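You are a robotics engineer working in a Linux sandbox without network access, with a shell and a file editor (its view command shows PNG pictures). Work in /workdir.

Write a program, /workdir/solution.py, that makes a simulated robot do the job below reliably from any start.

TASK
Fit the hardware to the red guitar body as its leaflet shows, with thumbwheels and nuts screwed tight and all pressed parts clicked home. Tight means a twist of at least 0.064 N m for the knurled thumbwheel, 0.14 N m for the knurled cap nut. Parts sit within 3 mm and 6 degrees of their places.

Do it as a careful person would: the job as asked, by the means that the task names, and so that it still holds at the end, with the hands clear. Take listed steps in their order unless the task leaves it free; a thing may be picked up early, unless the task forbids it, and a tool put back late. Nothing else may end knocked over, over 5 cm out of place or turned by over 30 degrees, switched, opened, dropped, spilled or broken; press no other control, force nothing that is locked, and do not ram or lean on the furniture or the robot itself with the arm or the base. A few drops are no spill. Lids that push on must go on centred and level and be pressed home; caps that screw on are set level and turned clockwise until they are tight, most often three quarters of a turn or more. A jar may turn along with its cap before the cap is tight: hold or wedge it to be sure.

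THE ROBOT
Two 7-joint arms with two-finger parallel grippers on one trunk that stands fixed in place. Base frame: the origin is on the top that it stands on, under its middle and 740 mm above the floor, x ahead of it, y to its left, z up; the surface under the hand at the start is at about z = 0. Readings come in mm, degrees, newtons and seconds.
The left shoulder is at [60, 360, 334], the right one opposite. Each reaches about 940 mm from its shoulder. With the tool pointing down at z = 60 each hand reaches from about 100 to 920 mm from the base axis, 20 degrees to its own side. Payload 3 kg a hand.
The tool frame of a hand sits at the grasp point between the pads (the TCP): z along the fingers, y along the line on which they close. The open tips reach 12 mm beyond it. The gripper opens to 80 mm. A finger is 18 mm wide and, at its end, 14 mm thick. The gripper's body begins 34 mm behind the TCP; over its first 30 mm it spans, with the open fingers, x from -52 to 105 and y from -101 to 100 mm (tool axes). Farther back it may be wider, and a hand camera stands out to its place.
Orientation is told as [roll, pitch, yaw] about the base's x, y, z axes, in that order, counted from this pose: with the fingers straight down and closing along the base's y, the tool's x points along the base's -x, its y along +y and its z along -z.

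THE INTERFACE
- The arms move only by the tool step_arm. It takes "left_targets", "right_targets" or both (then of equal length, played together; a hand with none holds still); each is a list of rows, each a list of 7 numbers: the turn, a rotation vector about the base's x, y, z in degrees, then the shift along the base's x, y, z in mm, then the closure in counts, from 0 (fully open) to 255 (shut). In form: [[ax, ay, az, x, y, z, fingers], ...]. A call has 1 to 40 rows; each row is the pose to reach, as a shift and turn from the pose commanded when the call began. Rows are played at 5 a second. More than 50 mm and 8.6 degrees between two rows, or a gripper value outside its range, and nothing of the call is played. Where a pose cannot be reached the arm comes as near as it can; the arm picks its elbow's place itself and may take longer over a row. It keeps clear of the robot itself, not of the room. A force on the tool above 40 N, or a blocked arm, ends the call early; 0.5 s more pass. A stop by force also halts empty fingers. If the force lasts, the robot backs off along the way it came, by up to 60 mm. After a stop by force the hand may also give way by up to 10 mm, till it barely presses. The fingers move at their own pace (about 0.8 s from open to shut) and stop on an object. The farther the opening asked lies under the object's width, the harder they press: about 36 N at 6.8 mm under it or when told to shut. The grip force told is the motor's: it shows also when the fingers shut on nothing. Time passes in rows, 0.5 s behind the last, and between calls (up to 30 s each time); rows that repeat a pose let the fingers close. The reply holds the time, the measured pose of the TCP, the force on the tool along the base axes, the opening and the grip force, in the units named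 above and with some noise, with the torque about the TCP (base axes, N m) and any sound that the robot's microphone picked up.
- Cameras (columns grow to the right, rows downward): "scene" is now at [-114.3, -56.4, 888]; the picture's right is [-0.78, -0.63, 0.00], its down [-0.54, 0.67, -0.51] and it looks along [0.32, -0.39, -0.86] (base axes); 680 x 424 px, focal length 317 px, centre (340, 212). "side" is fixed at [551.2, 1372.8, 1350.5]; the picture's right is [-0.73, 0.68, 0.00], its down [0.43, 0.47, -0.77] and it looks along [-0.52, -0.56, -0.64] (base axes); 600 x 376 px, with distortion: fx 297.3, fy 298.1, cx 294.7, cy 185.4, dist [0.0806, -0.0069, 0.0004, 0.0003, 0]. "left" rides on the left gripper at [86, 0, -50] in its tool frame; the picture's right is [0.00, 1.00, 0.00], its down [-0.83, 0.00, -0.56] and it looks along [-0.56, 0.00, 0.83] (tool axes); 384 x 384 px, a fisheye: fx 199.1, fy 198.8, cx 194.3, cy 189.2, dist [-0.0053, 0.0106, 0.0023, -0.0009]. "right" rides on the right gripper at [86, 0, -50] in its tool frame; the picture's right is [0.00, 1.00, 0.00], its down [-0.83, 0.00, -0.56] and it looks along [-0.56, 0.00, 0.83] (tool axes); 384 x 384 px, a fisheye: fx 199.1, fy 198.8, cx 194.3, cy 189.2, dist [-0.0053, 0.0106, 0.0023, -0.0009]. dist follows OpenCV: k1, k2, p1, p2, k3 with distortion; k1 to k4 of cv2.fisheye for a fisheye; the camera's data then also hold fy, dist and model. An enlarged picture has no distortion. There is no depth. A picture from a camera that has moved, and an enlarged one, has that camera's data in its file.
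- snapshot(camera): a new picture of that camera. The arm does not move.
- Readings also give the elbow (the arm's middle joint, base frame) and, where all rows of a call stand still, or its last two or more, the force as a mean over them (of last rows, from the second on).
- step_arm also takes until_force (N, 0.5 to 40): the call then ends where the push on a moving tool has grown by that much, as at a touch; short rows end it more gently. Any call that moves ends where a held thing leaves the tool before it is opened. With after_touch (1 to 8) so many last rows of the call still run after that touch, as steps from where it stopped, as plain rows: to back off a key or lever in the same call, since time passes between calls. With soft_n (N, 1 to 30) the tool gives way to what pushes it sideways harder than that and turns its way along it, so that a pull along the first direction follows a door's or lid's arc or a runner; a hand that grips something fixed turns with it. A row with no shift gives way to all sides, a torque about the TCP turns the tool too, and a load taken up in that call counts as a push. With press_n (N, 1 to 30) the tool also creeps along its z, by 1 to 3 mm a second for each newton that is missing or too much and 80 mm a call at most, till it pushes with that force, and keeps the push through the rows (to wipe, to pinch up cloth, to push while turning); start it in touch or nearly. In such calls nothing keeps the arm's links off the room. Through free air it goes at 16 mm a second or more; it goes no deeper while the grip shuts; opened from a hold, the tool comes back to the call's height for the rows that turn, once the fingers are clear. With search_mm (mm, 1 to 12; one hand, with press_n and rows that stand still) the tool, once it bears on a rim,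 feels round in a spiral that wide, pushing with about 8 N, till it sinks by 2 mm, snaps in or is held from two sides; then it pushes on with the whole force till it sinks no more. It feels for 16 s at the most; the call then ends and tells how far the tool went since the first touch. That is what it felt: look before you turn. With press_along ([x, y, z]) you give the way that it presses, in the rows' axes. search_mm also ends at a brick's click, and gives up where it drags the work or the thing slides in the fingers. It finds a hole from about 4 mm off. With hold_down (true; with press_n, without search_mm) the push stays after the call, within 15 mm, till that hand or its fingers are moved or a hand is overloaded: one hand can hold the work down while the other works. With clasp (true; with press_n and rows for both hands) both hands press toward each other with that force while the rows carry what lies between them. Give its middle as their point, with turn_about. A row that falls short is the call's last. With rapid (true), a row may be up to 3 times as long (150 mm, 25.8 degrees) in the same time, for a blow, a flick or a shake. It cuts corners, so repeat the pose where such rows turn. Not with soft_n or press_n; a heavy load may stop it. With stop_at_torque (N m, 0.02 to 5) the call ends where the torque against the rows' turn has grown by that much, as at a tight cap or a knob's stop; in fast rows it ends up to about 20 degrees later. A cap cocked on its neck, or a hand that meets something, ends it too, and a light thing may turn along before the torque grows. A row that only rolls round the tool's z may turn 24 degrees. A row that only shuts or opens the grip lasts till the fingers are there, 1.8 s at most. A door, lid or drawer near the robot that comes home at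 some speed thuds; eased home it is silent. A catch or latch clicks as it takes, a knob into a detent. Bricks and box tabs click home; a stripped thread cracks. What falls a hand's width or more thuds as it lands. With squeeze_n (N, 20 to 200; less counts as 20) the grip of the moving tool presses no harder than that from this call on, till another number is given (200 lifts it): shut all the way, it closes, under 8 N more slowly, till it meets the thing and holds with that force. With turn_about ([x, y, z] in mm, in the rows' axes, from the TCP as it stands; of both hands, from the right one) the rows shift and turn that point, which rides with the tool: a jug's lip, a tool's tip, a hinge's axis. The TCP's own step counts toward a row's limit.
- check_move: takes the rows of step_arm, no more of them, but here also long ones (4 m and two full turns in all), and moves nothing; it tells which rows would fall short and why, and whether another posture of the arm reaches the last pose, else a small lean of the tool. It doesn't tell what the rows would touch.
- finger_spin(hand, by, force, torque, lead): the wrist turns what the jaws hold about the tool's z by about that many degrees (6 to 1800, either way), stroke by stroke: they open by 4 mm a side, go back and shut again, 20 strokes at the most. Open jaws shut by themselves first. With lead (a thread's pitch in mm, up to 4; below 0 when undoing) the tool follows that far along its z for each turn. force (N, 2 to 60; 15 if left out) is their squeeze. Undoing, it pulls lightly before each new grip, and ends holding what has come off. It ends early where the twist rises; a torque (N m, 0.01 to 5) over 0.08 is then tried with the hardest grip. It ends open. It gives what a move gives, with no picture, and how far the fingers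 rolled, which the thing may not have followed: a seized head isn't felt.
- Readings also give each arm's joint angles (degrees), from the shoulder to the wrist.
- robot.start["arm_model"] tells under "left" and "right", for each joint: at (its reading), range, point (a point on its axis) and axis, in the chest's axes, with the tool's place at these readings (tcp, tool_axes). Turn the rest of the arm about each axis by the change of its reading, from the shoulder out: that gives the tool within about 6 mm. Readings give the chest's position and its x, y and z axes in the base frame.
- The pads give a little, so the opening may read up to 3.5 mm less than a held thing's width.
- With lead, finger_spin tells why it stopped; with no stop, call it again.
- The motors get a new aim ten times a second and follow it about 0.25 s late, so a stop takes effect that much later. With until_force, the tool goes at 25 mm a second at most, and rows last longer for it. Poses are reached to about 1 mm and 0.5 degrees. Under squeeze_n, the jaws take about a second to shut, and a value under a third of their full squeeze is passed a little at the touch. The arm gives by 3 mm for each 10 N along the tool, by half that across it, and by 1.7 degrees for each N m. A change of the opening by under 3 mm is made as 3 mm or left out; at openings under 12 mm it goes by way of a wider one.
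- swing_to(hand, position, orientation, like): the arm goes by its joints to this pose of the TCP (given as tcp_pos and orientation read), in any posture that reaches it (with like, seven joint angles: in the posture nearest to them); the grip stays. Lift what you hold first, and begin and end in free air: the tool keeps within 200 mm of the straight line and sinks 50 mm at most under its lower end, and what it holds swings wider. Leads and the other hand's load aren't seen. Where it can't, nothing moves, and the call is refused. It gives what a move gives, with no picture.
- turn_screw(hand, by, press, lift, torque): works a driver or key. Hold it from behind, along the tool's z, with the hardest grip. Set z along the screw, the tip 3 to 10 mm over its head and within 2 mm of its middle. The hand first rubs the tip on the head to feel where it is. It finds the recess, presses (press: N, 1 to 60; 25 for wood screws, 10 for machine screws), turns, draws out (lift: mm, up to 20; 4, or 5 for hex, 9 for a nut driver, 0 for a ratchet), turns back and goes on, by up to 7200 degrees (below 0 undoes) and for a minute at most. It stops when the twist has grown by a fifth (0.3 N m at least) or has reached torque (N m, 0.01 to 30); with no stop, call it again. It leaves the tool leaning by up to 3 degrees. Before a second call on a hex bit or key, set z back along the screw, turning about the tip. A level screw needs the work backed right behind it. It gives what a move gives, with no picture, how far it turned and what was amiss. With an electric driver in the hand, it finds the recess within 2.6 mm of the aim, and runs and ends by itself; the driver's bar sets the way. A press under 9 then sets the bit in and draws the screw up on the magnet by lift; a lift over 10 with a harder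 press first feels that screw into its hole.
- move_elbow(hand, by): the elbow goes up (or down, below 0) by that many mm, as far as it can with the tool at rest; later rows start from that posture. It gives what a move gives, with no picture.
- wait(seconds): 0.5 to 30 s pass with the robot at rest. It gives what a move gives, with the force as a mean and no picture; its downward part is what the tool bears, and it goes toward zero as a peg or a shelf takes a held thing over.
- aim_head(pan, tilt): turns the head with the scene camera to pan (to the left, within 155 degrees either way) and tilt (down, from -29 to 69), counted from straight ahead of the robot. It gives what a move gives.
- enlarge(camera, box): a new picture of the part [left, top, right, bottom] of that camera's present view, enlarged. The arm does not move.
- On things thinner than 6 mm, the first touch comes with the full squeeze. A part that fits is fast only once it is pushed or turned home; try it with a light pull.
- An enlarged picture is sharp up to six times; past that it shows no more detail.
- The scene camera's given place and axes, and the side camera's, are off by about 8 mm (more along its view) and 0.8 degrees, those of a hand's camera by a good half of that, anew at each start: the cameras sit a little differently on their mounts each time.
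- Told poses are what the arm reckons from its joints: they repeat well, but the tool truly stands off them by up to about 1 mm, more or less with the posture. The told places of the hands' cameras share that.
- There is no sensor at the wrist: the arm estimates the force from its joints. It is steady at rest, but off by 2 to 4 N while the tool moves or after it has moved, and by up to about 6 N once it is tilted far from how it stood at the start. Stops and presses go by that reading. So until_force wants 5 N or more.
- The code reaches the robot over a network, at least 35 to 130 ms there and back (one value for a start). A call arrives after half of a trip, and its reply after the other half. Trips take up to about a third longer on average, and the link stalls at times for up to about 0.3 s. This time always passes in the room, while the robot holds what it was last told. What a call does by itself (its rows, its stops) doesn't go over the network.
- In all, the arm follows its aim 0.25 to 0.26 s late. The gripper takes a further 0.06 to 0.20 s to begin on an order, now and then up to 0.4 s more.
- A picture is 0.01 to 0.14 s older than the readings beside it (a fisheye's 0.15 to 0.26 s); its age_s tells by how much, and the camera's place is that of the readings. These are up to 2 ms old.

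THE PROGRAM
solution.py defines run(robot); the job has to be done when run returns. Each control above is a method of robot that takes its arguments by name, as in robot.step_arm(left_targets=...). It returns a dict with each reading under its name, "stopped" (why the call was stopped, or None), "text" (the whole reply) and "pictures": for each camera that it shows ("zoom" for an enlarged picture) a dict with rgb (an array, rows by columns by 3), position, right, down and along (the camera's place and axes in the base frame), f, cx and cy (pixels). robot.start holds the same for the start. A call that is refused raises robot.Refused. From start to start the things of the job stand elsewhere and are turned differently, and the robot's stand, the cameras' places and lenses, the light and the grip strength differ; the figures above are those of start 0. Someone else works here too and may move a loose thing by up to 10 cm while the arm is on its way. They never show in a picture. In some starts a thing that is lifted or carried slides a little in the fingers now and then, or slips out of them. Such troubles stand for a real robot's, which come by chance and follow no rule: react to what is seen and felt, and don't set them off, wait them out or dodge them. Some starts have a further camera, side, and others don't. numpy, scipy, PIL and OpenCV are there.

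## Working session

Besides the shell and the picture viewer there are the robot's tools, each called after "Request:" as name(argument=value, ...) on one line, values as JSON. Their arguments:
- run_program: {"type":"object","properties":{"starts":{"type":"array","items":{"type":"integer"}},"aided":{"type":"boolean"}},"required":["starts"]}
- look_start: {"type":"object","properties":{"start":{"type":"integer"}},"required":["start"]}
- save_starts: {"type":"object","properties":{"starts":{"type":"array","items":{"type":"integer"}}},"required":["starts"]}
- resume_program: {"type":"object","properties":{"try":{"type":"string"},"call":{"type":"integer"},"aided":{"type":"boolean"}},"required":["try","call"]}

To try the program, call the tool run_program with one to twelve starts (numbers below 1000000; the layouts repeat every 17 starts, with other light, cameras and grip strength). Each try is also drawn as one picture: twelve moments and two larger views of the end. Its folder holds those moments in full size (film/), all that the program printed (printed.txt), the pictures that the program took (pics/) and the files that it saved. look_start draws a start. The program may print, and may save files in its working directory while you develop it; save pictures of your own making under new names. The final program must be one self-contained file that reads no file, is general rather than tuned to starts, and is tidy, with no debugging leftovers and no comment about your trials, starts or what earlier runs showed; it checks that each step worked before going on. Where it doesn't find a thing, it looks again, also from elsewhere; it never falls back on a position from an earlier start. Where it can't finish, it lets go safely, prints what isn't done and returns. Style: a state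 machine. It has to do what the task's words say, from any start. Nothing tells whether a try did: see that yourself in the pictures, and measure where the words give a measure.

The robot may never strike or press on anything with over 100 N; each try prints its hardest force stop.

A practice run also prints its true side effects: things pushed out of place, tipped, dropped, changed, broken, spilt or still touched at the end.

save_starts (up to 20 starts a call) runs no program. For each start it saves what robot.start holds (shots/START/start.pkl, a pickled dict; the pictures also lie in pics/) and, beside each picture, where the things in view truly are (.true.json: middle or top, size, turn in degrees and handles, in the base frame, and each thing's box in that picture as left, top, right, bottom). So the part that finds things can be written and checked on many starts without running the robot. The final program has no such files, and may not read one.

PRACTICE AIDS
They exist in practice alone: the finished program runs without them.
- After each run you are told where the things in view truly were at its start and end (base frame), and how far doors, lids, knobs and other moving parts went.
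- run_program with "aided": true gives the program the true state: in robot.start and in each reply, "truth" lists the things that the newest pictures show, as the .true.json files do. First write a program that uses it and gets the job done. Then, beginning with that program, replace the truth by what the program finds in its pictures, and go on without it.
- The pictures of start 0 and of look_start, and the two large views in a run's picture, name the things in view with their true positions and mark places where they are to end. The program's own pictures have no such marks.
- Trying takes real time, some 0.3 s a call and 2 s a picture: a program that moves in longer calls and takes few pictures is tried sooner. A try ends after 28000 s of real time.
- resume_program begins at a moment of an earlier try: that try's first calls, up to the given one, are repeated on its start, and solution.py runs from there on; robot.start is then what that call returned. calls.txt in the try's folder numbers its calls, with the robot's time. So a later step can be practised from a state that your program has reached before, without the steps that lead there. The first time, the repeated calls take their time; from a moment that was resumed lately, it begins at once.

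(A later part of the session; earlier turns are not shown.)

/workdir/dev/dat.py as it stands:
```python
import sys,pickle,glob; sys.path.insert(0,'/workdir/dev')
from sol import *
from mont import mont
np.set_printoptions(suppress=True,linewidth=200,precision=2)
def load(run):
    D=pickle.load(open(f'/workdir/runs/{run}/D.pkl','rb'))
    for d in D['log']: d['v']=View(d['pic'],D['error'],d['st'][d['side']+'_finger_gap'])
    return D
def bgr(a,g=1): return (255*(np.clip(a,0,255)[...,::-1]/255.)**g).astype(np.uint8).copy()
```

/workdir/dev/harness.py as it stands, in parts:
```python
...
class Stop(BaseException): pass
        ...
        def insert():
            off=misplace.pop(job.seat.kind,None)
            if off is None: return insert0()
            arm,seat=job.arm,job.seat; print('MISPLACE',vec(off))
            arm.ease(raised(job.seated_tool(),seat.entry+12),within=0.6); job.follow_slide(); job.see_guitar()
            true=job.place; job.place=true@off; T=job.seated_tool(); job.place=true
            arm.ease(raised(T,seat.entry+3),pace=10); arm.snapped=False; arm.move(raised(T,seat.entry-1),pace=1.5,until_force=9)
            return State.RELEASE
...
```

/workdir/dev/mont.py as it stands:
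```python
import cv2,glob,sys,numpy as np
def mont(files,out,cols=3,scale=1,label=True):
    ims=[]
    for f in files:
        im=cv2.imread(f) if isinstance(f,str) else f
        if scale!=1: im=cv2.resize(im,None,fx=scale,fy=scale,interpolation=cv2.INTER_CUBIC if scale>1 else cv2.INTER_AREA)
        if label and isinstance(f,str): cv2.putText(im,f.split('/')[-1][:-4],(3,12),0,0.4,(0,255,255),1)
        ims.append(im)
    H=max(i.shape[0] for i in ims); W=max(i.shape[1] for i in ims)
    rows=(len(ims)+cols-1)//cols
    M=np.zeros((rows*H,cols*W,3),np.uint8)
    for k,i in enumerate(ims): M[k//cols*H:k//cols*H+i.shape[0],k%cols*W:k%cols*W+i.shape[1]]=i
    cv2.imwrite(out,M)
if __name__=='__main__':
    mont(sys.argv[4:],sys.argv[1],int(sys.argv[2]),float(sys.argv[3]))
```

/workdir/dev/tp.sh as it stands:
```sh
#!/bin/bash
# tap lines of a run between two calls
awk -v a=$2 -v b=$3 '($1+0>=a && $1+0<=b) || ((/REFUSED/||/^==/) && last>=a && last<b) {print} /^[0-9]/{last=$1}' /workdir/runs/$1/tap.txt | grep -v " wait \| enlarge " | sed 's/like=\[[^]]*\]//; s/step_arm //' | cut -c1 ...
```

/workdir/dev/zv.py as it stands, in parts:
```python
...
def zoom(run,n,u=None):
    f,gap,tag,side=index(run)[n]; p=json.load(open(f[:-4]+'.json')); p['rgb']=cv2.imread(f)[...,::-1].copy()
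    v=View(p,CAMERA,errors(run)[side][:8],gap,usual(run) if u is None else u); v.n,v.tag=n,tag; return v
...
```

```bash
cd /workdir; cat src/25_parts.py | sed -n 1,200p
```

```text
# ---------------------------------------------------------------------------------- the kit

# The guitar's frame lies on its top, in the middle of the bridge pickup's cavity, with y toward the neck.
GUITAR_TOP = 50.0
OFF_THE_BENCH = 26.0    # what stands higher is on the guitar
GUITAR_OUTLINE = np.array([
    (-114, -154), (-85, -166), (-43, -177), (-24, -178), (20, -178), (51, -175), (74, -168), (108, -154), (127, -138),
    (142, -117), (150, -91), (151, -72), (148, -53), (138, -23), (113, 22), (108, 40), (105, 57), (107, 80), (115, 103),
    (121, 132), (123, 149), (122, 167), (109, 200), (98, 214), (81, 222), (68, 216), (62, 205), (56, 179), (50, 170),
    (42, 165), (34, 179), (25, 184), (0, 187), (-25, 184), (-35, 178), (-43, 152), (-50, 148), (-60, 149), (-75, 168),
    (-85, 177), (-97, 179), (-116, 159), (-120, 140), (-121, 114), (-119, 96), (-111, 65), (-111, 46), (-119, 13),
    (-144, -35), (-151, -65), (-152, -83), (-149, -101), (-141, -123), (-131, -138)], float)
GUITAR_CAVITIES = [patch(0, 0, 71.4, 39.4, 0), patch(0, 88, 71.4, 39.4, 0), patch(-78, 78, 27.9, 49.9, 0),
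                   patch(-92, -66, 26.9, 141.6, 0), disc(88, 147, 17.4, 0), disc(-42, -142.8, 14.3, 0)]
NECK_POCKET = patch(0, 154.5, 55, 67, 0)
CAVITY_FLOORS = (*zip(GUITAR_CAVITIES, (-12, -12, -17, -21)), (NECK_POCKET, -15.5))
GUITAR_FIXTURES = Shape(
    [block for x in (-1, 1) for block in (disc(37 * x, -44, 11, 0, 3.2), disc(37 * x, -44, 4, 3.2, 21),
                                          disc(41 * x, -90, 6, 0, 23.3), disc(41 * x, 0, 3, 0, 5.6),
                                          disc(41 * x, 88, 3, 0, 5.6), disc(-92, -66 + 78.5 * x, 3, 0, 3.5))]
    + [block for x, y in ((-65.7, 120), (-64.9, 39)) for block in (disc(x, y, 13, 0, 5), disc(x, y, 3.5, 5, 10))]
    + [disc(x, y, 22, -50, -21) for x, y in ((-122.5, 55), (116, 66), (1.5, -189.5), (0, 198.5))])
GUARD_OUTLINE = (
    (51.3, 17.9), (48.9, 22.1), (45.3, 25.1), (41.2, 26.9), (34.9, 27.8), (26.5, 27.1), (3.5, 23.5), (-22.1, 21.9),
    (-29.3, 20.8), (-35.7, 18.7), (-40.9, 15.2), (-44.5, 10.9), (-47.3, 6.2), (-49.8, 0.6), (-51.9, -6.2),
    (-53.4, -12.8), (-53.3, -17.5), (-51.6, -21.1), (-47.9, -23.6), (-40.4, -25.3), (-30, -25.9), (3.7, -25.3),
    (33.2, -27.7), (42, -27.2), (47.8, -25.2), (52.2, -20.1), (54.3, -12.8), (54.7, -5.1), (54.4, 3.2), (53, 12.7))
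POTS = (-57, -19, 19, 57)
SADDLES = np.arange(-2.5, 3)


@dataclass
class Grip:
    """Two faces of a part that the pads can take, `width` apart; on a round part their `length` is 0.

    To fit the part, the fingertips go to the height `tips`, up to `near` mm from the faces' middle.
    A grip without that height serves only to move the part. About a round or a `pivot` grip the part can be turned over.
    """
    width: float
    length: float
    foot: float
    top: float
    tips: float = None
    near: float = 0.0
    frame: np.ndarray = field(default_factory=pose)
    pivot: bool = False

    @cached_property
    def face(self):
        """Points midway between the two faces."""
        return np.array([(x, 0, z) for x in np.linspace(-0.5, 0.5, 1 + int(self.length / 3)) * self.length
                         for z in np.linspace(self.foot, self.top, 5)])

    def tipped(self, lie):
        """The grip as it offers itself on a part that lies in the pose `lie`."""
        frame = lie @ self.frame
        along = unit(np.cross(frame[:3, 1], UP))
        frame[:3, 0], frame[:3, 2] = along, np.cross(along, frame[:3, 1])
        frame[:3, 3] = carry(lie @ self.frame, self.face.mean(0))
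        face = carry(inverse(frame) @ lie @ self.frame, self.face)
        top = face[:, 2].max()
        grip = Grip(self.width, np.ptp(face[:, 0]), min(-top, top - 9), top, frame=frame, pivot=self.pivot or not self.length)
        grip.face = face
        return grip


# Colours as they differ from the mat's, on the scale of View.tones: lightness, red over green, green over blue.
STEEL, BLACK, GOLD, CREAM = (0.5, 0.21, -0.05), (-0.4, 0.16, -0.08), (0.1, 0.38, 0.56), (0.5, 0.23, 0.02)
WHITE, NAVY, ORANGE, GLARE = (0.7, 0.2, -0.12), (-0.2, 0.02, -0.28), (-0.1, 0.63, 0.84), (0.6, 0.15, 0.1)
MIRRORED_LACQUER = (-0.4, 1, 0.3)


@dataclass(eq=False)
class Kind:
    """A kind of part. It looks the same after each turn by `symmetry` degrees; 0 stands for a round part.

    It is laid out at the height `rest`. A fingertip can drag it by its `crown`.
    After a fall it may lie turned about its x axis by one of its `rolls`, and show its `hidden` marks and its `dome`.
    """
    name: str
    colour: tuple
    shape: Shape
    symmetry: int
    grips: list
    rest: float = 0.0
    crown: Block = None
    rolls: tuple = ()
    hidden: list = field(default_factory=list)
    dome: list = None

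    def __post_init__(self):
        self.upright, self.lie = self, pose()

    @cached_property
    def forms(self):
        """The kind itself, and the other ways in which it can lie on a level floor."""
        return [self, *(Tipped(self, pose(roll=roll)) for roll in self.rolls)]

    def turns(self, step=10):
        return range(0, 360, self.symmetry or step)

    @property
    def height(self):
        return max(block.top for block in self.shape.blocks + self.shape.marks)

    @property
    def body(self):
        return max(self.shape.blocks, key=lambda block: block.length * block.width)

    @cached_property
    def probes(self):
        """Points on the part that have its colour."""
        rim, normals = self.body.outline()
        return at_height(rim - min(2.2, self.body.width / 12) * normals, self.body.top)

    @cached_property
    def rim(self):
        return self.body.outline(1)

    @property
    def radius(self):
        return max(self.body.length, self.body.width) / 2

    @property
    def tipping_angle(self):
        return np.degrees(np.arctan2(min(self.shape.blocks, key=lambda block: block.foot).width, 0.94 * self.height))

    def skin(self, spacing, levels=2):
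        """Points round the part's body, at several heights."""
        return np.vstack([at_height(self.body.outline(spacing)[0], z) for z in np.linspace(0, self.height, levels)])

    def distance(self, points):
        """Room to the side of the part or, counted threefold, above it."""
        return np.maximum(self.body.distance(points), 3 * (points[..., 2] - self.height))

    @cached_property
    def main_edges(self):
        """The edges that mark the part from high above, and that lie at about one height."""
        points, tangents = self.shape.edges(1e4 * UP)
        main = (np.abs(points[:, 2] - self.body.top - 1.5) < 3) | (self is not self.upright)
        return points[main], tangents[main]


class Tipped(Kind):
    """A kind of part as it lies when it is turned by `tip`, in a frame that is level again."""

    def __init__(self, kind, tip):
        marks = kind.shape.marks + kind.hidden
        shape = DomedShape(kind.body, kind.dome, marks) if kind.dome else Shape(kind.shape.blocks, marks)
        low, high = (bound(carry(tip, shape.corners), 0) for bound in (np.min, np.max))
        lie, over = pose(*-(low + high)[:2] / 2, -low[2]) @ tip, lean(tip) > 175
        box = Block(0, 0, *(high - low)[:2], min(kind.body.corner if over else 2, *(high - low)[:2] / 2), 0, (high - low)[2])
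        grips = [grip if kind.symmetry else replace(grip, frame=pose(yaw=90)) for grip in kind.grips]
        if kind.dome:
            end = kind.dome[-1]
            grips.append(Grip(end.top, end.width, -end.width / 4, end.width / 4, frame=pose(z=end.top / 2, roll=90)))
        grips = [grip.tipped(lie) for grip in grips if abs((lie @ grip.frame)[2, 1]) < 0.45]
        corners = carry(lie, shape.corners)
        ridge = corners[corners[:, 2] > box.top - 0.7, :2]
        crown = patch(*(ridge.min(0) + ridge.max(0)) / 2, *np.ptp(ridge, axis=0) + 3, box.top)
        if not (kind.symmetry or kind.dome) and abs(lie[2, 2]) < 0.65:    # a flange on edge can be pinched at its top
            grips.append(Grip(kind.body.top - kind.body.foot, 8, box.top - 7.5, box.top, frame=pose(crown.x, crown.y)))
        super().__init__(kind.name, kind.colour, TippedShape(box, shape, lie), kind.symmetry if over else 360, grips, crown=crown)
        self.upright, self.lie = kind, lie
        waist = at_height(kind.body.outline()[0], (kind.body.foot + kind.body.top) / 2)
        spots = carry(lie, np.r_[kind.probes, at_height(kind.probes[:, :2], kind.body.foot), waist])
        self.probes = spots[~self.shape.hides(spots, 1e4 * UP)]


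def form_of(kind, T):
    """The form in which a part of a kind lies when it has the pose T, and that form's level pose."""
    if kind.symmetry:
        yaw, tip = heading(T), pose(yaw=-heading(T)) @ pose(*-T[:3, 3]) @ T
    else:
        yaw, tip = np.degrees(np.arctan2(T[0, 2], -T[1, 2])), pose(roll=lean(T))
    if kind.symmetry == 180 and tip[2, 1] < 0:
        yaw, tip = yaw + 180, pose(yaw=180) @ tip @ pose(yaw=180)
    form = next((form for form in kind.forms if lean(tip @ inverse(form.lie)) < max(3, 90 / kind.radius)), None)
    form, middle = form or Tipped(kind, tip), kind.height / 2 * UP
    return form, pose(*carry(T, middle), yaw=yaw) @ pose(*-carry(form.lie, middle))


def holes(spacing, diameter, z, y=0.0):
    return [disc(side * spacing / 2, y, diameter, z) for side in (-1, 1)]


def pickup(name, colour):
    poles = [disc(x, y, 4.6, 20.6) for x in (-25, 25) for y in (-9, 9)]
    return Kind(name, colour, Shape([Block(0, 0, 70, 38, 2, 0, 19.6)], poles), 180,
                [Grip(38, 66, 0, 19.6, 13.5, 10), Grip(70, 34, 0, 19.6, frame=pose(yaw=90), pivot=True)],
                crown=patch(0, 0, 68, 36, 19.6), rolls=(90, 180))


TAILPIECE = Kind("tailpiece", GOLD, Shape([Block(0, 0, 102, 19.2, 9.6, 0, 13)], holes(82, 6.5, 13)), 180,
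                 [Grip(19, 82, 0, 13, 2, 12), Grip(13, 70, -9.6, 9.6, frame=pose(z=6.5, roll=90))],
                 crown=patch(0, 0, 94, 17, 13), rolls=(90,), hidden=holes(82, 6.5, 0))
THUMBWHEEL = Kind("thumbwheel", STEEL, Shape([disc(0, 0, 21, 0, 7)], [disc(0, 0, 5.4, 7)]), 0,
                  [Grip(21, 0, 0, 7, 1.5)], rolls=(90,), hidden=[disc(0, 0, 5.4, 0)])
```

```bash
cd /workdir; sed -n 200,290p src/25_parts.py; cat src/30_room.py; cat dev/zv.py dev/st.py; python3 -c "
import cv2,glob
f=sorted(glob.glob('runs/043_start721/pics/*zoom*.png'))[:3]; print(f,[cv2.imread(x).shape for x in f])"; ls runs/043_start721 | grep -v "^[osl][0-9]"; head -5 runs/043_start721/calls.txt | cut -c1-200; free -m; df -h /workdir | tail -1
```

```text
                  [Grip(21, 0, 0, 7, 1.5)], rolls=(90,), hidden=[disc(0, 0, 5.4, 0)])
BRIDGE = Kind("bridge", STEEL, Shape(
    [Block(0, 0, 88.4, 15.2, 7.6, 0, 11)] + [Block(10.4 * k, -0.7 * k, 8.5, 4, 0, 14.4, 14.5) for k in SADDLES],
    holes(74, 4.7, 11) + [patch(10.4 * k, 0, 9.2, 11.5, 11) for k in SADDLES]), 180,
    [Grip(15, 73, 0, 11, 2, 9), Grip(14.5, 50, -3.5, 3.5, frame=pose(z=7.2, roll=90))],
    crown=patch(0, 0, 82, 13, 11), rolls=(90, 180), hidden=holes(74, 4.7, 0))
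CAP_NUT = Kind("cap nut", GOLD, Shape([disc(0, 0, 17.4, 0, 13.4)]), 0, [Grip(17.5, 0, 0, 13, 3)],
               crown=disc(0, 0, 10, 15.2), rolls=(90, 180), hidden=[disc(0, 0, 6.3, 0)], dome=[disc(0, 0, 14.2, 15.2)])
BATTERY = Kind("battery", NAVY, Shape([Block(-1.75, 0, 45, 26, 2, 0, 16.6)], [patch(13.35, 0, 10.8, 22.6, 17)]), 360,
               [Grip(26.5, 42, 0, 17, 11, 6), Grip(48.5, 25, 0, 17, frame=pose(yaw=90), pivot=True)],
               crown=patch(-2, 0, 43, 24, 17), rolls=(90, -90, 180))
BLACK_PICKUP, GOLD_PICKUP = pickup("black pickup", BLACK), pickup("gold pickup", GOLD)
PICKGUARD = Kind("pickguard", WHITE,
                 Shape([Plate(0, 0, 106, 50, 15, 0, 3, np.array(GUARD_OUTLINE))], holes(81, 4.3, 3, -13)), 360,
                 [Grip(48, 6, -3, 3, -2.5, frame=pose(-16, -1.7, yaw=2), pivot=True)],
                 rest=14, rolls=(180,), hidden=holes(81, 4.3, 0, -13))
RING = Kind("pickup ring", CREAM,
            Shape([Block(0, 0, 92, 48, 3, 0, 7)], holes(82, 3.7, 7) + [patch(0, 0, 71.5, 39.4, 7)]), 180,
            [Grip(4.3, 20, 0, 7, 3, frame=pose(y=side * 21.85)) for side in (1, -1)], rest=14)
SWITCH = Kind("toggle switch", CREAM,
              Shape([disc(0, 0, 16, 0, 14), disc(0, 0, 32, 14, 16), disc(0, 0, 15, 16, 25), disc(0, 0, 4, 25, 36)]), 0,
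              [Grip(15.5, 0, 16, 25, 17), Grip(4, 0, 25, 36), Grip(32, 0, 14, 16), Grip(16, 0, 0, 14)], rolls=(60, 125))
JACK = Kind("output jack", GOLD,
            Shape([disc(0, 0, 13, 0, 14), disc(0, 0, 30, 14, 16), disc(0, 0, 15.7, 16, 25.2)], [disc(0, 0, 5.6, 25.2)]), 0,
            [Grip(16, 0, 16, 25.2, 17), Grip(30, 0, 14, 16), Grip(13, 0, 0, 14)], rolls=(59, 128, 180))
PANEL = Kind("control panel", STEEL, Shape(
    [Block(0, 0, 170.6, 34.4, 17.2, 12, 14.2)] + [block for x in POTS for block in (
        disc(x, 0, 23, 0, 12), disc(x, 0, 11.5, 14.2, 16.7), disc(x, 0, 5.3, 16.7, 29.5))], holes(157, 3.4, 14.2)), 180,
    [Grip(43.3, 0, 16.7, 29.5, 17.5, frame=pose(yaw=90)), Grip(34, 90, 4, 14.2)], rolls=(65, 133))
SWITCH_CAP = Kind("switch cap", ORANGE, Shape([disc(0, 0, 10.7, 0, 12.5)], [disc(0, 0, 5, 18)]), 0,
                  [Grip(10.7, 0, 0, 12.5, 4)], rest=22, rolls=(90,), hidden=[disc(0, 0, 4.4, 0)],
                  dome=[disc(0, 0, 9, 15.5), disc(0, 0, 5.4, 18)])
KNOB = Kind("knob", BLACK, Shape([disc(0, 0, 19.6, 0, 14)], [disc(0, 0, 12.2, 18.2)]), 0, [Grip(20, 0, 0, 15, 4)],
            crown=disc(0, 0, 12.2, 18.2), rolls=(90, 180), hidden=[disc(0, 0, 6, 0)],
            dome=[disc(0, 0, 18, 16.3), disc(0, 0, 14, 17.6)])


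@dataclass(eq=False)
class Part:
    """A part that has been seen, with its pose in the base frame. It is `sighted` once it was seen from close above."""
    kind: Kind
    pose: np.ndarray
    score: float = 0.0
    sighted: bool = False
    fitted: bool = False
    tries: int = 0

    @property
    def on_its_stand(self):
        return self.kind.rest > 0 and abs(self.pose[2, 3] - self.kind.rest) < 1


@dataclass(eq=False)
class Seat:
    """A part's place in the guitar's frame, and how the part goes in.

    Counted from the seated height, the part meets its posts or its hole at `entry` and first rests at `catch`.
    It is screwed down to `torque`, or it snaps home under the fingertips at `press`: their x, y, yaw and opening.
    """
    step: int
    kind: Kind
    pose: np.ndarray
    entry: float
    catch: float = 0.0
    torque: float = 0.0
    press: tuple = None
    done: bool = False


def leaflet():
    """The seats in the order of the leaflet's steps."""
    middle = (0, 0, 0, 0)
    return [Seat(2, TAILPIECE, pose(0, -90), 23.3),
            *(Seat(2, THUMBWHEEL, pose(x, -44, 3.2), 17.8, 3.3, torque=0.09) for x in (37, -37)),
            Seat(3, BRIDGE, pose(0, -44, 10.2), 10.8),
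            *(Seat(3, CAP_NUT, pose(x, -90, 13), 10.3, 6.4, torque=0.19) for x in (41, -41)),
            Seat(4, BATTERY, pose(-78, 78, -15.6, yaw=-90), 15.6, 5.3),
            Seat(4, BLACK_PICKUP, pose(0, 0, -11), 11),
            Seat(4, GOLD_PICKUP, pose(0, 88, -11), 11),
            Seat(5, PICKGUARD, pose(-78.3, 79.4, 5, yaw=90.55), 5, 1.8, press=(0, -13, 90, 44)),
            Seat(5, RING, pose(0, 0), 8.6, 5.8, press=(0, 0, 90, 74)),
            Seat(5, RING, pose(0, 88), 8.6, 5.8, press=(0, 0, 90, 74)),
            Seat(6, SWITCH, pose(88, 147, -14), 14, 1.5, press=middle),
            Seat(6, JACK, pose(-42, -142.8, -14), 14, 1.5, press=middle),
            Seat(6, PANEL, pose(-92, -66, -12, yaw=90), 12, 1.2, press=(0, 0, 90, 30)),
            Seat(7, SWITCH_CAP, pose(88, 147, 11), 12, 2, press=middle),
            *(Seat(7, KNOB, pose(-92, -66 + y, 4.7), 12.8, 1.6, press=middle) for y in POTS)]


# ---------------------------------------------------------------------------------- the room

class Room:
    """The workstation round the guitar: its walls, its two leaflets and all that lies on the bench."""

    BENCH_EDGE, WALL_AHEAD, WALL_RIGHT = -435, 369, -454   # in the guitar's frame
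    LEAFLETS = ((165.5, -189, 233, 56.5, 345), (79, 499, 1050, 0, 320))   # front, from y, to y, foot, top

    def __init__(self):
        self.guitar = None
        self.parts = []
        self.clutter = []
        self.arm_feet = []
        self.decoys = []         # sightings that turned out to be something else
        self.tried = []          # where a part lay, and the tool pose that was tried on it there

    @property
    def loose(self):
        return [part for part in self.parts if not part.fitted]

    @property
    def guitar_outline(self):
        return carry(self.guitar, at_height(GUITAR_OUTLINE, 0))

    def distance(self, points, graze=0.0):
        """Distance from the walls, the leaflets on their stands and the robot's camera mast.

        The leaflets' card needs less of a margin than the rest, by `graze`.
        """
        d = np.hypot(points[..., 0] + 15, points[..., 1]) - 65
        if self.guitar is None:
            return d
        x, y, z = np.moveaxis(carry(inverse(self.guitar), points) + (0, 0, GUITAR_TOP), -1, 0)
        d = np.minimum(d, np.minimum(self.WALL_AHEAD - x, y - self.WALL_RIGHT))
        for front, first, last, foot, top in self.LEAFLETS:
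            before, beside = (front - x) * 0.866 + (z - foot) * 0.5, np.maximum(first - y, y - last)
            sheet = np.maximum(np.maximum(before, np.maximum(foot - z, z - top)), beside + np.clip(-before - 12, 0, 60))
            stand = np.maximum(np.maximum(front - x - 0.5, beside - 9.5), 3 * (z - foot))
            d = np.minimum(d, np.minimum(sheet + graze, stand))
        return d

    def from_feet(self, points):
        """Distance from the space round the arms' feet that the robot keeps its hands out of."""
        x, y = (points[..., axis, None] - np.array(self.arm_feet)[:, axis] for axis in (0, 1))
        return np.maximum(np.hypot(x, y) - 104.5, x - 100.5).min(-1)

    def trespass(self, tool):
        """By how much the hand's body reaches into that space."""
        return max(0, -self.from_feet(carry(tool, hand_skin()[1])).min())

    def is_free(self, grid, floor, foot_radius=75):
        """Which cells of a plan lie where a part can stand at that height: on the guitar's top, or off it."""
        outline = self.guitar_outline[:, 1::-1] - grid[0, 0, 1::-1]
        cell = grid[1, 0, 0] - grid[0, 0, 0]
        guitar = cv2.fillPoly(np.zeros(grid.shape[:2], np.uint8), [np.round(outline / cell).astype(np.int32)], 1)
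        local = carry(inverse(self.guitar), grid)
        free = (guitar == (floor > OFF_THE_BENCH)) & (self.distance(grid) > 0) & (local[..., 0] > self.BENCH_EDGE)
        for x, y in self.arm_feet:
            free &= np.hypot(grid[..., 0] - x, grid[..., 1] - y) > foot_radius
        for peg in GUITAR_FIXTURES.blocks[-4:]:
            free &= peg.distance(local) > 3
        return free

    def solids(self, without=None):
        """The upper outlines of all that is known on the bench, in the order in which they cover one another."""
        outlines = []
        for outline in self.clutter:
            bears = without and without.pose[2, 3] > 3 and encloses(outline, without.pose)
            outlines.append(np.minimum(outline, (np.inf, np.inf, without.pose[2, 3])) if bears else outline)
        for shape, T in [(GUITAR_FIXTURES, self.guitar)] + [(p.kind.shape, p.pose) for p in self.parts if p is not without]:
            outlines += [carry(T, at_height(rim, block.top)) for block, rim, _ in shape.outlines]
        outlines.sort(key=lambda outline: outline[:, 2].max())
        lower = sum(outline[:, 2].max() < GUITAR_TOP for outline in outlines)
        cavities = [carry(self.guitar, at_height(cavity.outline()[0], floor)) for cavity, floor in CAVITY_FLOORS]
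        return outlines[:lower] + [self.guitar_outline] + cavities + outlines[lower:]


class Relief:
    """The heights round a place on the bench, and how far a hand keeps from them."""

    SIZE = 660

    def __init__(self, room, centre, without=None, cell=0.6):
        self.room, self.cell, self.corner = room, cell, centre[:2] - self.SIZE * cell / 2
        heights = np.zeros((self.SIZE, self.SIZE), np.float32)
        for solid in room.solids(without):
            cv2.fillPoly(heights, [np.round((solid[:, 1::-1] - self.corner[::-1]) / self.cell).astype(np.int32)],
                         np.ceil(2 * solid[:, 2].max() - 0.1) / 2)
        self.levels = []
        for level in np.unique(heights[heights > 0]):
            solid = (heights >= level).astype(np.uint8)
            outside, inside = (cv2.distanceTransform(mask, cv2.DIST_L2, 5) for mask in (1 - solid, solid))
            self.levels.append((level, ((outside - inside) * self.cell).ravel()))

    def distance(self, points, floor=True):
        """Room to the side; room above counts threefold, since heights are known better."""
        cells = np.clip(np.round((points[..., :2] - self.corner) / self.cell).astype(int), 0, self.SIZE - 1)
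        cells = cells[..., 0] * self.SIZE + cells[..., 1]
        d = np.minimum(self.room.distance(points, graze=4), 8 * points[..., 2] - 3 if floor else np.inf)
        d = np.minimum(d, self.room.from_feet(points) + 20)
        for level, sideways in self.levels:
            d = np.minimum(d, np.maximum(sideways[cells], 3 * (points[..., 2] - level)))
        return d

    def finger_clearance(self, tools, gaps):
        """How far the fingers keep from everything, for each of a stack of tool poses and their openings."""
        finger = hand_skin()[0] + np.multiply.outer(gaps, (0, 0.5, 0))[..., None, :]
        return np.minimum(*(self.distance(carry(tools, finger * (1, side, 1))).min(1) for side in (1, -1)))

    def clearance(self, tools, gaps, part=None, load=()):
        """The same for the whole hand and its load. Of a part that it is to take, only the fingers may come near."""
        body = carry(tools, hand_skin()[1])
        free = np.minimum(self.distance(body), 4 * self.room.from_feet(body))
        if part:
            free = np.minimum(free, part.kind.distance(carry(inverse(part.pose), body)))
        if len(load):
            free = np.c_[free, self.distance(carry(tools, load)) - 1]
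        return np.minimum(free.min(1), self.finger_clearance(tools, gaps))
# zoom pictures of a run as Views, by call number
import sys,glob,json,re,pickle,functools
sys.path.insert(0,'/workdir/dev')
from st import *
from mont import mont
from pfit import draw
from dat import bgr
CAMERA = np.array([[0, -0.8269, -0.5623, 86.2], [1, 0, 0, 0], [0, -0.5623, 0.8269, -50.85], [0, 0, 0, 1]])
@functools.cache
def index(run):
    fs=sorted(glob.glob('/workdir/runs/%s/pics/*_zoom.png'%run),key=lambda f:int(f.split('/')[-1].split('_')[0])); out={}; gap=80; tag=''; k=0
    for l in open('/workdir/runs/%s/tap.txt'%run):
        if l.startswith('=='): tag=l[3:].strip()
        m=re.search(r' gap([\d.]+)',l)
        if m: gap=float(m.group(1))
        if re.match(r'\d+ enlarge',l) and k<len(fs): out[int(l.split()[0])]=(fs[k],gap,tag,'left' if 'camera=left' in l else 'right'); k+=1
    return out
@functools.cache
def errors(run):
    d=pickle.load(open(sorted(glob.glob('/workdir/runs/%s/s[0-9]*.pkl'%run))[-1],'rb')); return dict(zip(('right','left'),d['errors']))
@functools.cache
def usual(run): return np.mean([zoom(run,n,np.zeros(4,np.float32)).mat for n in [k for k,x in index(run).items() if x[2]=='SURVEY'][:24:3]],(0,1,2))
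def zoom(run,n,u=None):
    f,gap,tag,side=index(run)[n]; p=json.load(open(f[:-4]+'.json')); p['rgb']=cv2.imread(f)[...,::-1].copy()
    v=View(p,CAMERA,errors(run)[side][:8],gap,usual(run) if u is None else u); v.n,v.tag=n,tag; return v
def zooms(run,a,b): return [zoom(run,n) for n in index(run) if a<=n<=b]
def crop(v,pt,half=35,size=200,text=''):
    c=v.project(np.array(pt,float)); s=size/2/(half*v.scale(np.array(pt,float)))
    M=np.float32([[s,0,size/2-s*c[0]],[0,s,size/2-s*c[1]]]); im=cv2.warpAffine(bgr(v.rgb,.75),M,(size,size),flags=cv2.INTER_CUBIC)
    cv2.putText(im,'%s %d %s %.1fpx'%(text,v.n,v.tag[:4],v.scale(np.array(pt,float))),(2,10),0,.35,(0,255,255),1); return im
# load a saved state of a run as a Job with a stand-in robot
import sys,pickle,glob,re
sys.path.insert(0,'/workdir/dev')
from sol import *
import sol
np.set_printoptions(suppress=True,linewidth=200,precision=2)
class R: pass
def load(run,n):
    fs=sorted(glob.glob('/workdir/runs/%s/s[0-9]*.pkl'%run)); f=[f for f in fs if int(f[-8:-4])<=n][-1]
    d=pickle.load(open(f,'rb')); N=int(re.search(r'start(\d+)',run).group(1))
    r=R(); r.start=pickle.load(open('/workdir/shots/%d/start.pkl'%(N%17),'rb')); job=Job(r)
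    room=d['room']; job.room=room; job.seats=d['seats']; job.chores=d['chores']; job.part=d['part']; job.strikes=d['strikes']; job.surveys=d['surveys']
    kinds={k.name:k for k in vars(sol).values() if isinstance(k,Kind)}
    room.__dict__.setdefault('decoys',[])
    for p in room.parts+job.seats+job.chores+[job.part]*bool(job.part)+room.decoys:
        if isinstance(p.kind,Tipped): p.kind.upright=kinds[p.kind.name]
        else: p.kind=kinds[p.kind.name]
    fresh=leaflet()
    for f,o in zip(fresh,job.seats): f.done=o.done
    job.seats=fresh
    for a,e,c in zip(job.arms,d['errors'],d['cal']):
        a.room=room; a.error=e[:8]; a.calibrated=c; a.rest=np.array(Arm.PARKED[a.side],float); a.reply=dict(r.start); a.reply[a.side+'_joint angles']=a.rest
    return job
['runs/043_start721/pics/010_zoom.png', 'runs/043_start721/pics/013_zoom.png', 'runs/043_start721/pics/017_zoom.png'] [(384, 384, 3), (384, 384, 3), (384, 384, 3)]
calls.txt
film
film.png
log.txt
pics
printed.txt
solution.py
tap.txt
1 2.1 s step_arm
2 4.7 s swing_to
3 6.4 s swing_to
4 8.1 s swing_to
5 9.2 s wait
               total        used        free      shared  buff/cache   available
Mem:            3984         389        3424          13         436        3595
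Swap:              0           0           0
/dev/vda        252G  8.1G   74G  10% /
```

```bash
cd /workdir; cat src/00_head.py; cat dev/t65.py; bash dev/sl.sh 043_start722 | sed -E 's/<< +leads[^>]*>> ?//g' | cut -c1-1200; grep -v "^      #" runs/043_start722/log.txt | cut -c1-200 | sed -n '/DROP bridge/,$p' | head -40
```

```text
"""Fits the hardware to the red guitar body in the order of its leaflet.

Lengths are in mm and angles in degrees. Poses are 4 x 4 matrices in the robot's base frame.
"""
import copy
import itertools
from collections import Counter
from dataclasses import dataclass, field, replace
from enum import Enum
from functools import cache, cached_property

import cv2
import numpy as np
from scipy.optimize import least_squares
from scipy.spatial.transform import Rotation

UP = np.array([0.0, 0.0, 1.0])
FINGERS_DOWN = np.diag([-1.0, 1.0, -1.0, 1.0])


class Setback(Exception):
    """A step did not work; the state machine decides how to go on."""


def pose(x=0.0, y=0.0, z=0.0, yaw=0.0, pitch=0.0, roll=0.0):
    angles = np.radians((yaw, pitch, roll))
    (a, c, e), (b, d, f) = np.cos(angles).tolist(), np.sin(angles).tolist()
    return np.array([[a * c, a * d * f - b * e, a * d * e + b * f, x], [b * c, b * d * f + a * e, b * d * e - a * f, y],
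                     [-d, c * f, c * e, z], [0, 0, 0, 1]])


def twist(v):
    """The pose given by a shift and a rotation vector."""
    T = np.eye(4)
    T[:3, :3] = cv2.Rodrigues(np.radians(np.asarray(v[3:], float)))[0]
    T[:3, 3] = v[:3]
    return T


def inverse(T):
    return np.linalg.inv(T)


def carry(T, points):
    """Points of a frame, seen from outside it; T may be a stack of poses."""
    return points @ np.swapaxes(T[..., :3, :3], -1, -2) + (T[..., None, :3, 3] if T.ndim > 2 else T[:3, 3])


def raised(T, height):
    return pose(z=height) @ T


def heading(T):
    return np.degrees(np.arctan2(T[1, 0], T[0, 0]))


def lean(T):
    return np.degrees(np.arccos(np.clip(T[2, 2], -1, 1)))


def turn_between(A, B):
    return Rotation.from_matrix(B[:3, :3] @ A[:3, :3].T).as_rotvec(degrees=True)


def apart(A, B):
    return np.linalg.norm(A[:2, 3] - B[:2, 3])


def encloses(outline, T):
    return cv2.pointPolygonTest(np.float32(outline[:, :2]), tuple(T[:2, 3]), False) > 0


def unit(v):
    return v / np.maximum(np.linalg.norm(v, axis=-1, keepdims=True), 1e-9)


def dot(a, b):
    return (a * b).sum(-1)
# smoke test with a stand-in robot that goes where it is told and shows stored pictures
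import sys; sys.path.insert(0,'/workdir/dev')
from zv import *
run='041_start530'
job=load(run,504); a=job.right; pic=None
def P(n):
    f=index(run)[n][0]; p=json.load(open(f[:-4]+'.json')); p['rgb']=cv2.imread(f)[...,::-1].copy(); return p
class F:
    class Refused(Exception): pass
    n=0
    def rep(s,q,stopped=None):
        T=a.kinematics.frames(q)[0,-1]; r=dict(a.reply); r.update({'right_tcp_pos':T[:3,3],'right_orientation':Rotation.from_matrix((T@FINGERS_DOWN)[:3,:3]).as_euler('xyz',degrees=True),'right_joint angles':q,'stopped':stopped,'text':'','right_finger_gap':max(20,80*(1-a.closure/255))}); s.n+=1; return r
    def swing_to(s,like,**k): return s.rep(np.array(like),'blocked' if s.n==1 else None)
    def wait(s,**k): return s.rep(a.joints)
    def finger_spin(s,**k): return s.rep(a.joints,'twist' if s.n>60 else None)
    def step_arm(s,right_targets,**k):
        r=right_targets[-1]; T=a.tool; T[:3,:3]=Rotation.from_rotvec(r[:3],degrees=True).as_matrix()@T[:3,:3]; T[:3,3]+=r[3:6]
        return s.rep(a.kinematics.follow(a.joints[None],T)[0][0])
    def enlarge(s,**k): return dict(pictures=dict(zoom=P(max(index(run)))))
a.robot=F(); a.reply=a.robot.rep(a.joints); a.usual_mat=usual(run)
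job.choose(); part=job.part
try: a.travel(job.grasp.posture)
except Setback as e: print('setback',e,a.refused); a.refused=[]
a.travel(job.grasp.posture); print(a.robot.n)
job.guitar=job.room.guitar; job.place=job.seat.pose; job.inserted=True
print(job.screw(),a.robot.n,job.fast); print(job.check()); print(job.screw()); print(job.press())

===== 043_start722
 <<      MEM 99>> <<      MEM 110>> SURVEY@31 <<      MEM 130>> <<TEST skipped tailpiece>> <<TEST bridge>>
126/170s <<      MEM 384>> SIGHT@126 bridge [359 -530 0] right c31 relay tilt0 <<DROP bridge at [ 360. -530.   74.] guitar=False tilt0>> <<SET_DOWN (bridge): it has slipped out of the fingers>> RECOVER@154 SEEK@156 INSPECT@163 <<INSPECTED bridge [ 279. -222.   57.] yaw0 lie0 -> SEEK | [360, -531, 8] y-174.0 t0>> SEEK@176 INSPECT@177 <<The bridge lies tipped by 96 degrees.>> <<INSPECTED bridge [ 298. -313.   60.] yaw90 lie96 -> CHOOSE | [360, -531, 8] y-174.0 t0>>
191/264s bridge [298 -313 50] right c185 relay tilt32 <<PICK (bridge): the fingers shut to 0.0 mm>> RECOVER@204 SEEK@207 INSPECT@214 <<The bridge lies tipped by 86 degrees.>> <<INSPECTED bridge [ 282. -343.   47.] yaw-90 lie86 -> CHOOSE | [360, -531, 8] y-174.0 t0>>
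  rel 228/313s tailpiece [194 -227 0] left c254 relay tilt4 ;294/419s tailpiece [250 -17 0] right c128 wield tilt48 <<      MEM 506>> SET_DOWN@324
334/504s SIGHT@334 SEEK@339 INSPECT@362 <<INSPECTED bridge [ 282. -343.   47.] yaw-90 lie86 -> SEEK | [360, -531, 8] y-174.0 t0>> SEEK@375 INSPECT@398 <<INSPECTED bridge [ 503. -479.   25.] yaw0 lie0 -> SEEK | [360, -531, 8] y-174.0 t0>> SEEK@421 INSPECT@431 <<INSPECTED bridge [323.  44.  28.] yaw0 lie0 -> SEEK | [360, -531, 8] y-174.0 t0>> SEEK@445 INSPECT@446 <<INSPECTED bridge [392.   3.  28.] yaw0 lie0 -> SEEK | [360, -531, 8] y-174.0 t0>> SEEK@460 INSPECT@461 <<INSPECTED bridge [42
  rel 642/938s toggle switch [524 -267 0] right c35 relay tilt10 ;687/1018s SIGHT@687 output jack [660 -667 0] right c83 relay tilt19 SET_DOWN@710
DROP bridge at [ 360. -530.   74.] guitar=False tilt0
SET_DOWN (bridge): it has slipped out of the fingers
  [154 212s cpu33] RECOVER 
  [156 214s cpu33] SEEK bridge [ 359.6 -530.4    0. ] lie0
     leads #61/160 
     leads #126/163 [ 218. -243.   13.]0.67 [ 279. -222.   50.]0.79 [ 323. -291.   50.]0.71
  [163 222s cpu34] INSPECT bridge [ 278.9 -222.2   50. ] lie0
INSPECTED bridge [ 279. -222.   57.] yaw0 lie0 -> SEEK | [360, -531, 8] y-174.0 t0
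  [176 236s cpu43] SEEK bridge [ 278.9 -222.2   50. ] lie0
  [177 246s cpu43] INSPECT bridge [ 323.  -291.4   50. ] lie0
The bridge lies tipped by 96 degrees.
INSPECTED bridge [ 298. -313.   60.] yaw90 lie96 -> CHOOSE | [360, -531, 8] y-174.0 t0
  [191 264s cpu52] CHOOSE 
  [191 264s cpu52] PLAN bridge [ 298.2 -312.6   50. ] lie96
  [191 264s cpu55] LOCATE bridge at [ 298. -313.   50.] right c185 relay tilt32 q[ 23. -14.   4. 171. -34.  49. -37.]
  [199 283s cpu56] PICK 
PICK (bridge): the fingers shut to 0.0 mm
  [204 289s cpu56] RECOVER 
  [207 293s cpu56] SEEK bridge [ 294.1 -308.3   50. ] lie96
     leads #126/211 
     leads #123/214 
  [214 299s cpu56] INSPECT bridge [ 294.1 -308.3   50. ] lie96
The bridge lies tipped by 86 degrees.
INSPECTED bridge [ 282. -343.   47.] yaw-90 lie86 -> CHOOSE | [360, -531, 8] y-174.0 t0
  [228 313s cpu65] CHOOSE 
  [228 313s cpu65] PLAN bridge [ 281.7 -342.6   37. ] lie86
  [228 313s cpu69] CHOOSE 
  [228 313s cpu69] SIGHT tailpiece [ 194. -227.    0.] lie0
   stock: found [ 194.  -227.3    0. ] 147
  [234 331s cpu69] CHOOSE 
  [234 331s cpu69] PLAN tailpiece [ 194.  -227.3    0. ] lie0
  [234 331s cpu74] LOCATE tailpiece at [ 194. -227.    0.] left c254 relay tilt4 q[  64.   27.   11.  115.   -3.   41. -131.]
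  [271 390s cpu74] PICK 
  [285 404s cpu75] SET_DOWN 
  [294 419s cpu76] CHOOSE 
  [294 419s cpu76] PLAN bridge [ 281.7 -342.6   37. ] lie86
  [294 419s cpu138] LOCATE tailpiece at [250. -17.   0.] right c128 wield tilt48 q[ 12.  55.  73. 124. -64. 107.   3.]
      MEM 506
  [309 468s cpu138] PICK 
  [317 478s cpu138] RAKE 
```

```bash
cd /workdir; cat > dev/t73.py <<'E'
import sys; sys.path.insert(0,'/workdir/dev')
from zv import *
run=sys.argv[1]; ims=[cv2.resize(bgr(zoom(run,int(n)).rgb,.75),None,fx=1.3,fy=1.3) for n in sys.argv[2:]]
cv2.imwrite('pics/g1.png',np.hstack(ims))
E
python3 dev/t73.py 043_start722 126 163 211; bash dev/tp.sh 043_start722 120 164 200 | tail -32
```

```text
121 167s swing_to  -> [437.4, -197.7, 348.6] F[-1.9, -1.9, -2.2] gap80.0 q[16, -10, 3, 125, 8, 88, 17] 
124 169s swing_to  -> [437.1, -372.7, 348.4] F[-0.5, 0.5, -2.3] gap80.0 q[0, -15, -2, 130, -1, 89, -1] 
== CHOOSE
== SIGHT
127 171s right=1x[0, 0, 0, 0, 0, 0, 0] -> [437.2, -372.5, 348.4] F[-0.3, 0.6, -1.9] gap80.0 q[0, -15, -2, 130, -1, 89, -1] 
128 173s swing_to  -> [417.4, -530.4, 158.2] F[-1.2, -0.7, -1.6] gap80.0 q[-10, 4, -13, 141, -9, 59, -16] 
== CHOOSE
== PLAN
== LOCATE
131 178s swing_to  -> [359.7, -530.3, 116.3] F[0.1, 0.0, -1.3] gap80.0 q[-20, -6, -11, 166, -3, 20, -123] 
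133 180s right=1x[0, 0, 0, 0, 0, 0, 185] -> [359.7, -530.3, 116.2] F[0.0, -0.1, -1.4] gap21.4 q[-20, -6, -11, 166, -3, 20, -123] 
136 183s right=3x[0.0, -0.1, -0.1, -0.2, 0.2, -67.2, 185.0] -> [358.6, -529.8, 48.9] F[-0.1, -0.6, -1.3] gap21.4 q[-21, 10, -6, 164, 10, 6, -133] 
== PICK
139 185s right=1x[0.0, -0.1, -0.0, 1.0, -0.6, -4.9, 185.0] -> [360.2, -531.2, 43.8] F[-0.3, -1.4, -2.6] gap21.4 q[-22, 12, -5, 164, 11, 5, -133] 
141 187s right=1x[0.0, -0.1, -0.0, -0.7, 0.6, 0.1, 185.0] -> [359.1, -530.3, 44.0] F[-0.5, -0.5, -1.4] gap21.4 q[-22, 12, -5, 164, 11, 5, -133] 
143 189s right=1x[0.0, -0.1, -0.0, 0.5, -0.2, 0.1, 185.0] -> [359.1, -530.1, 44.0] F[-1.0, -0.6, -1.9] gap21.4 q[-24, 12, -2, 164, 13, 4, -135] 
145 191s right=1x[-0.2, 0.6, -0.0, 0.5, -0.2, -0.0, 185.0] -> [360.5, -530.9, 43.7] F[-1.7, -0.8, -0.5] gap21.4 q[-22, 12, -5, 164, 11, 5, -133] 
146 192s right=3x[0.0, -0.1, 0.5, -0.9, 0.5, -29.7, 185.0] until_force=10 -> [359.4, -529.8, 14.0] F[-1.6, -0.1, -0.8] gap21.4 q[-27, 19, 0, 162, 13, -1, -134] 
148 195s right=1x[0, 0, 0, 0, 0, 0, 255] -> [359.4, -529.8, 14.1] F[-1.6, -0.2, -0.9] gap14.3 q[-27, 19, 0, 162, 13, -1, -134] 
151 198s right=7x[0.0, 0.0, 0.0, 0.0, 0.0, 104.0, 255.0] -> [359.2, -529.6, 118.0] F[-0.9, 0.3, -1.2] gap14.3 q[-18, -6, -12, 166, -4, 20, -122] 
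152 209s right=3x[0.0, 0.0, 0.0, 0.0, 0.0, -45.0, 255.0] until_force=10 -> [359.6, -530.3, 73.7] F[-1.5, -0.7, -1.5] gap14.3 q[-17, 4, -11, 165, 4, 11, -128] 
153 210s right=1x[0, 0, 0, 0, 0, 0, 0] -> [359.5, -530.3, 73.7] F[-1.5, -0.7, -1.0] gap80.0 q[-17, 4, -11, 165, 4, 11, -128] 
== RECOVER
155 213s right=1x[0, 0, 0, 0, 0, 0, 0] -> [359.5, -530.3, 73.7] F[-1.3, -0.7, -1.0] gap80.0 q[-17, 4, -11, 165, 4, 11, -128] 
156 214s right=3x[0.0, 0.0, 0.0, 0.0, 0.0, 42.4, 0.0] -> [359.4, -529.8, 116.3] F[-1.1, 0.8, -1.1] gap80.0 q[-18, -6, -13, 166, -4, 20, -122] 
== SEEK
157 214s right=1x[0, 0, 0, 0, 0, 0, 0] -> [359.5, -529.8, 116.0] F[-1.2, 0.8, -1.2] gap80.0 q[-18, -6, -13, 166, -4, 20, -122] 
158 218s swing_to  -> [427.4, -517.9, 298.6] F[-1.2, -0.3, -3.5] gap80.0 q[-20, -9, 0, 132, -8, 80, -17] 
161 220s swing_to  -> [437.5, -372.2, 348.5] F[-0.6, -0.1, -2.2] gap80.0 q[0, -15, -1, 130, -1, 89, -1] 
== INSPECT
164 223s right=1x[0, 0, 0, 0, 0, 0, 0] -> [437.5, -372.5, 348.4] F[-0.6, 0.0, -2.2] gap80.0 q[0, -15, -1, 130, -1, 89, -1] 
```

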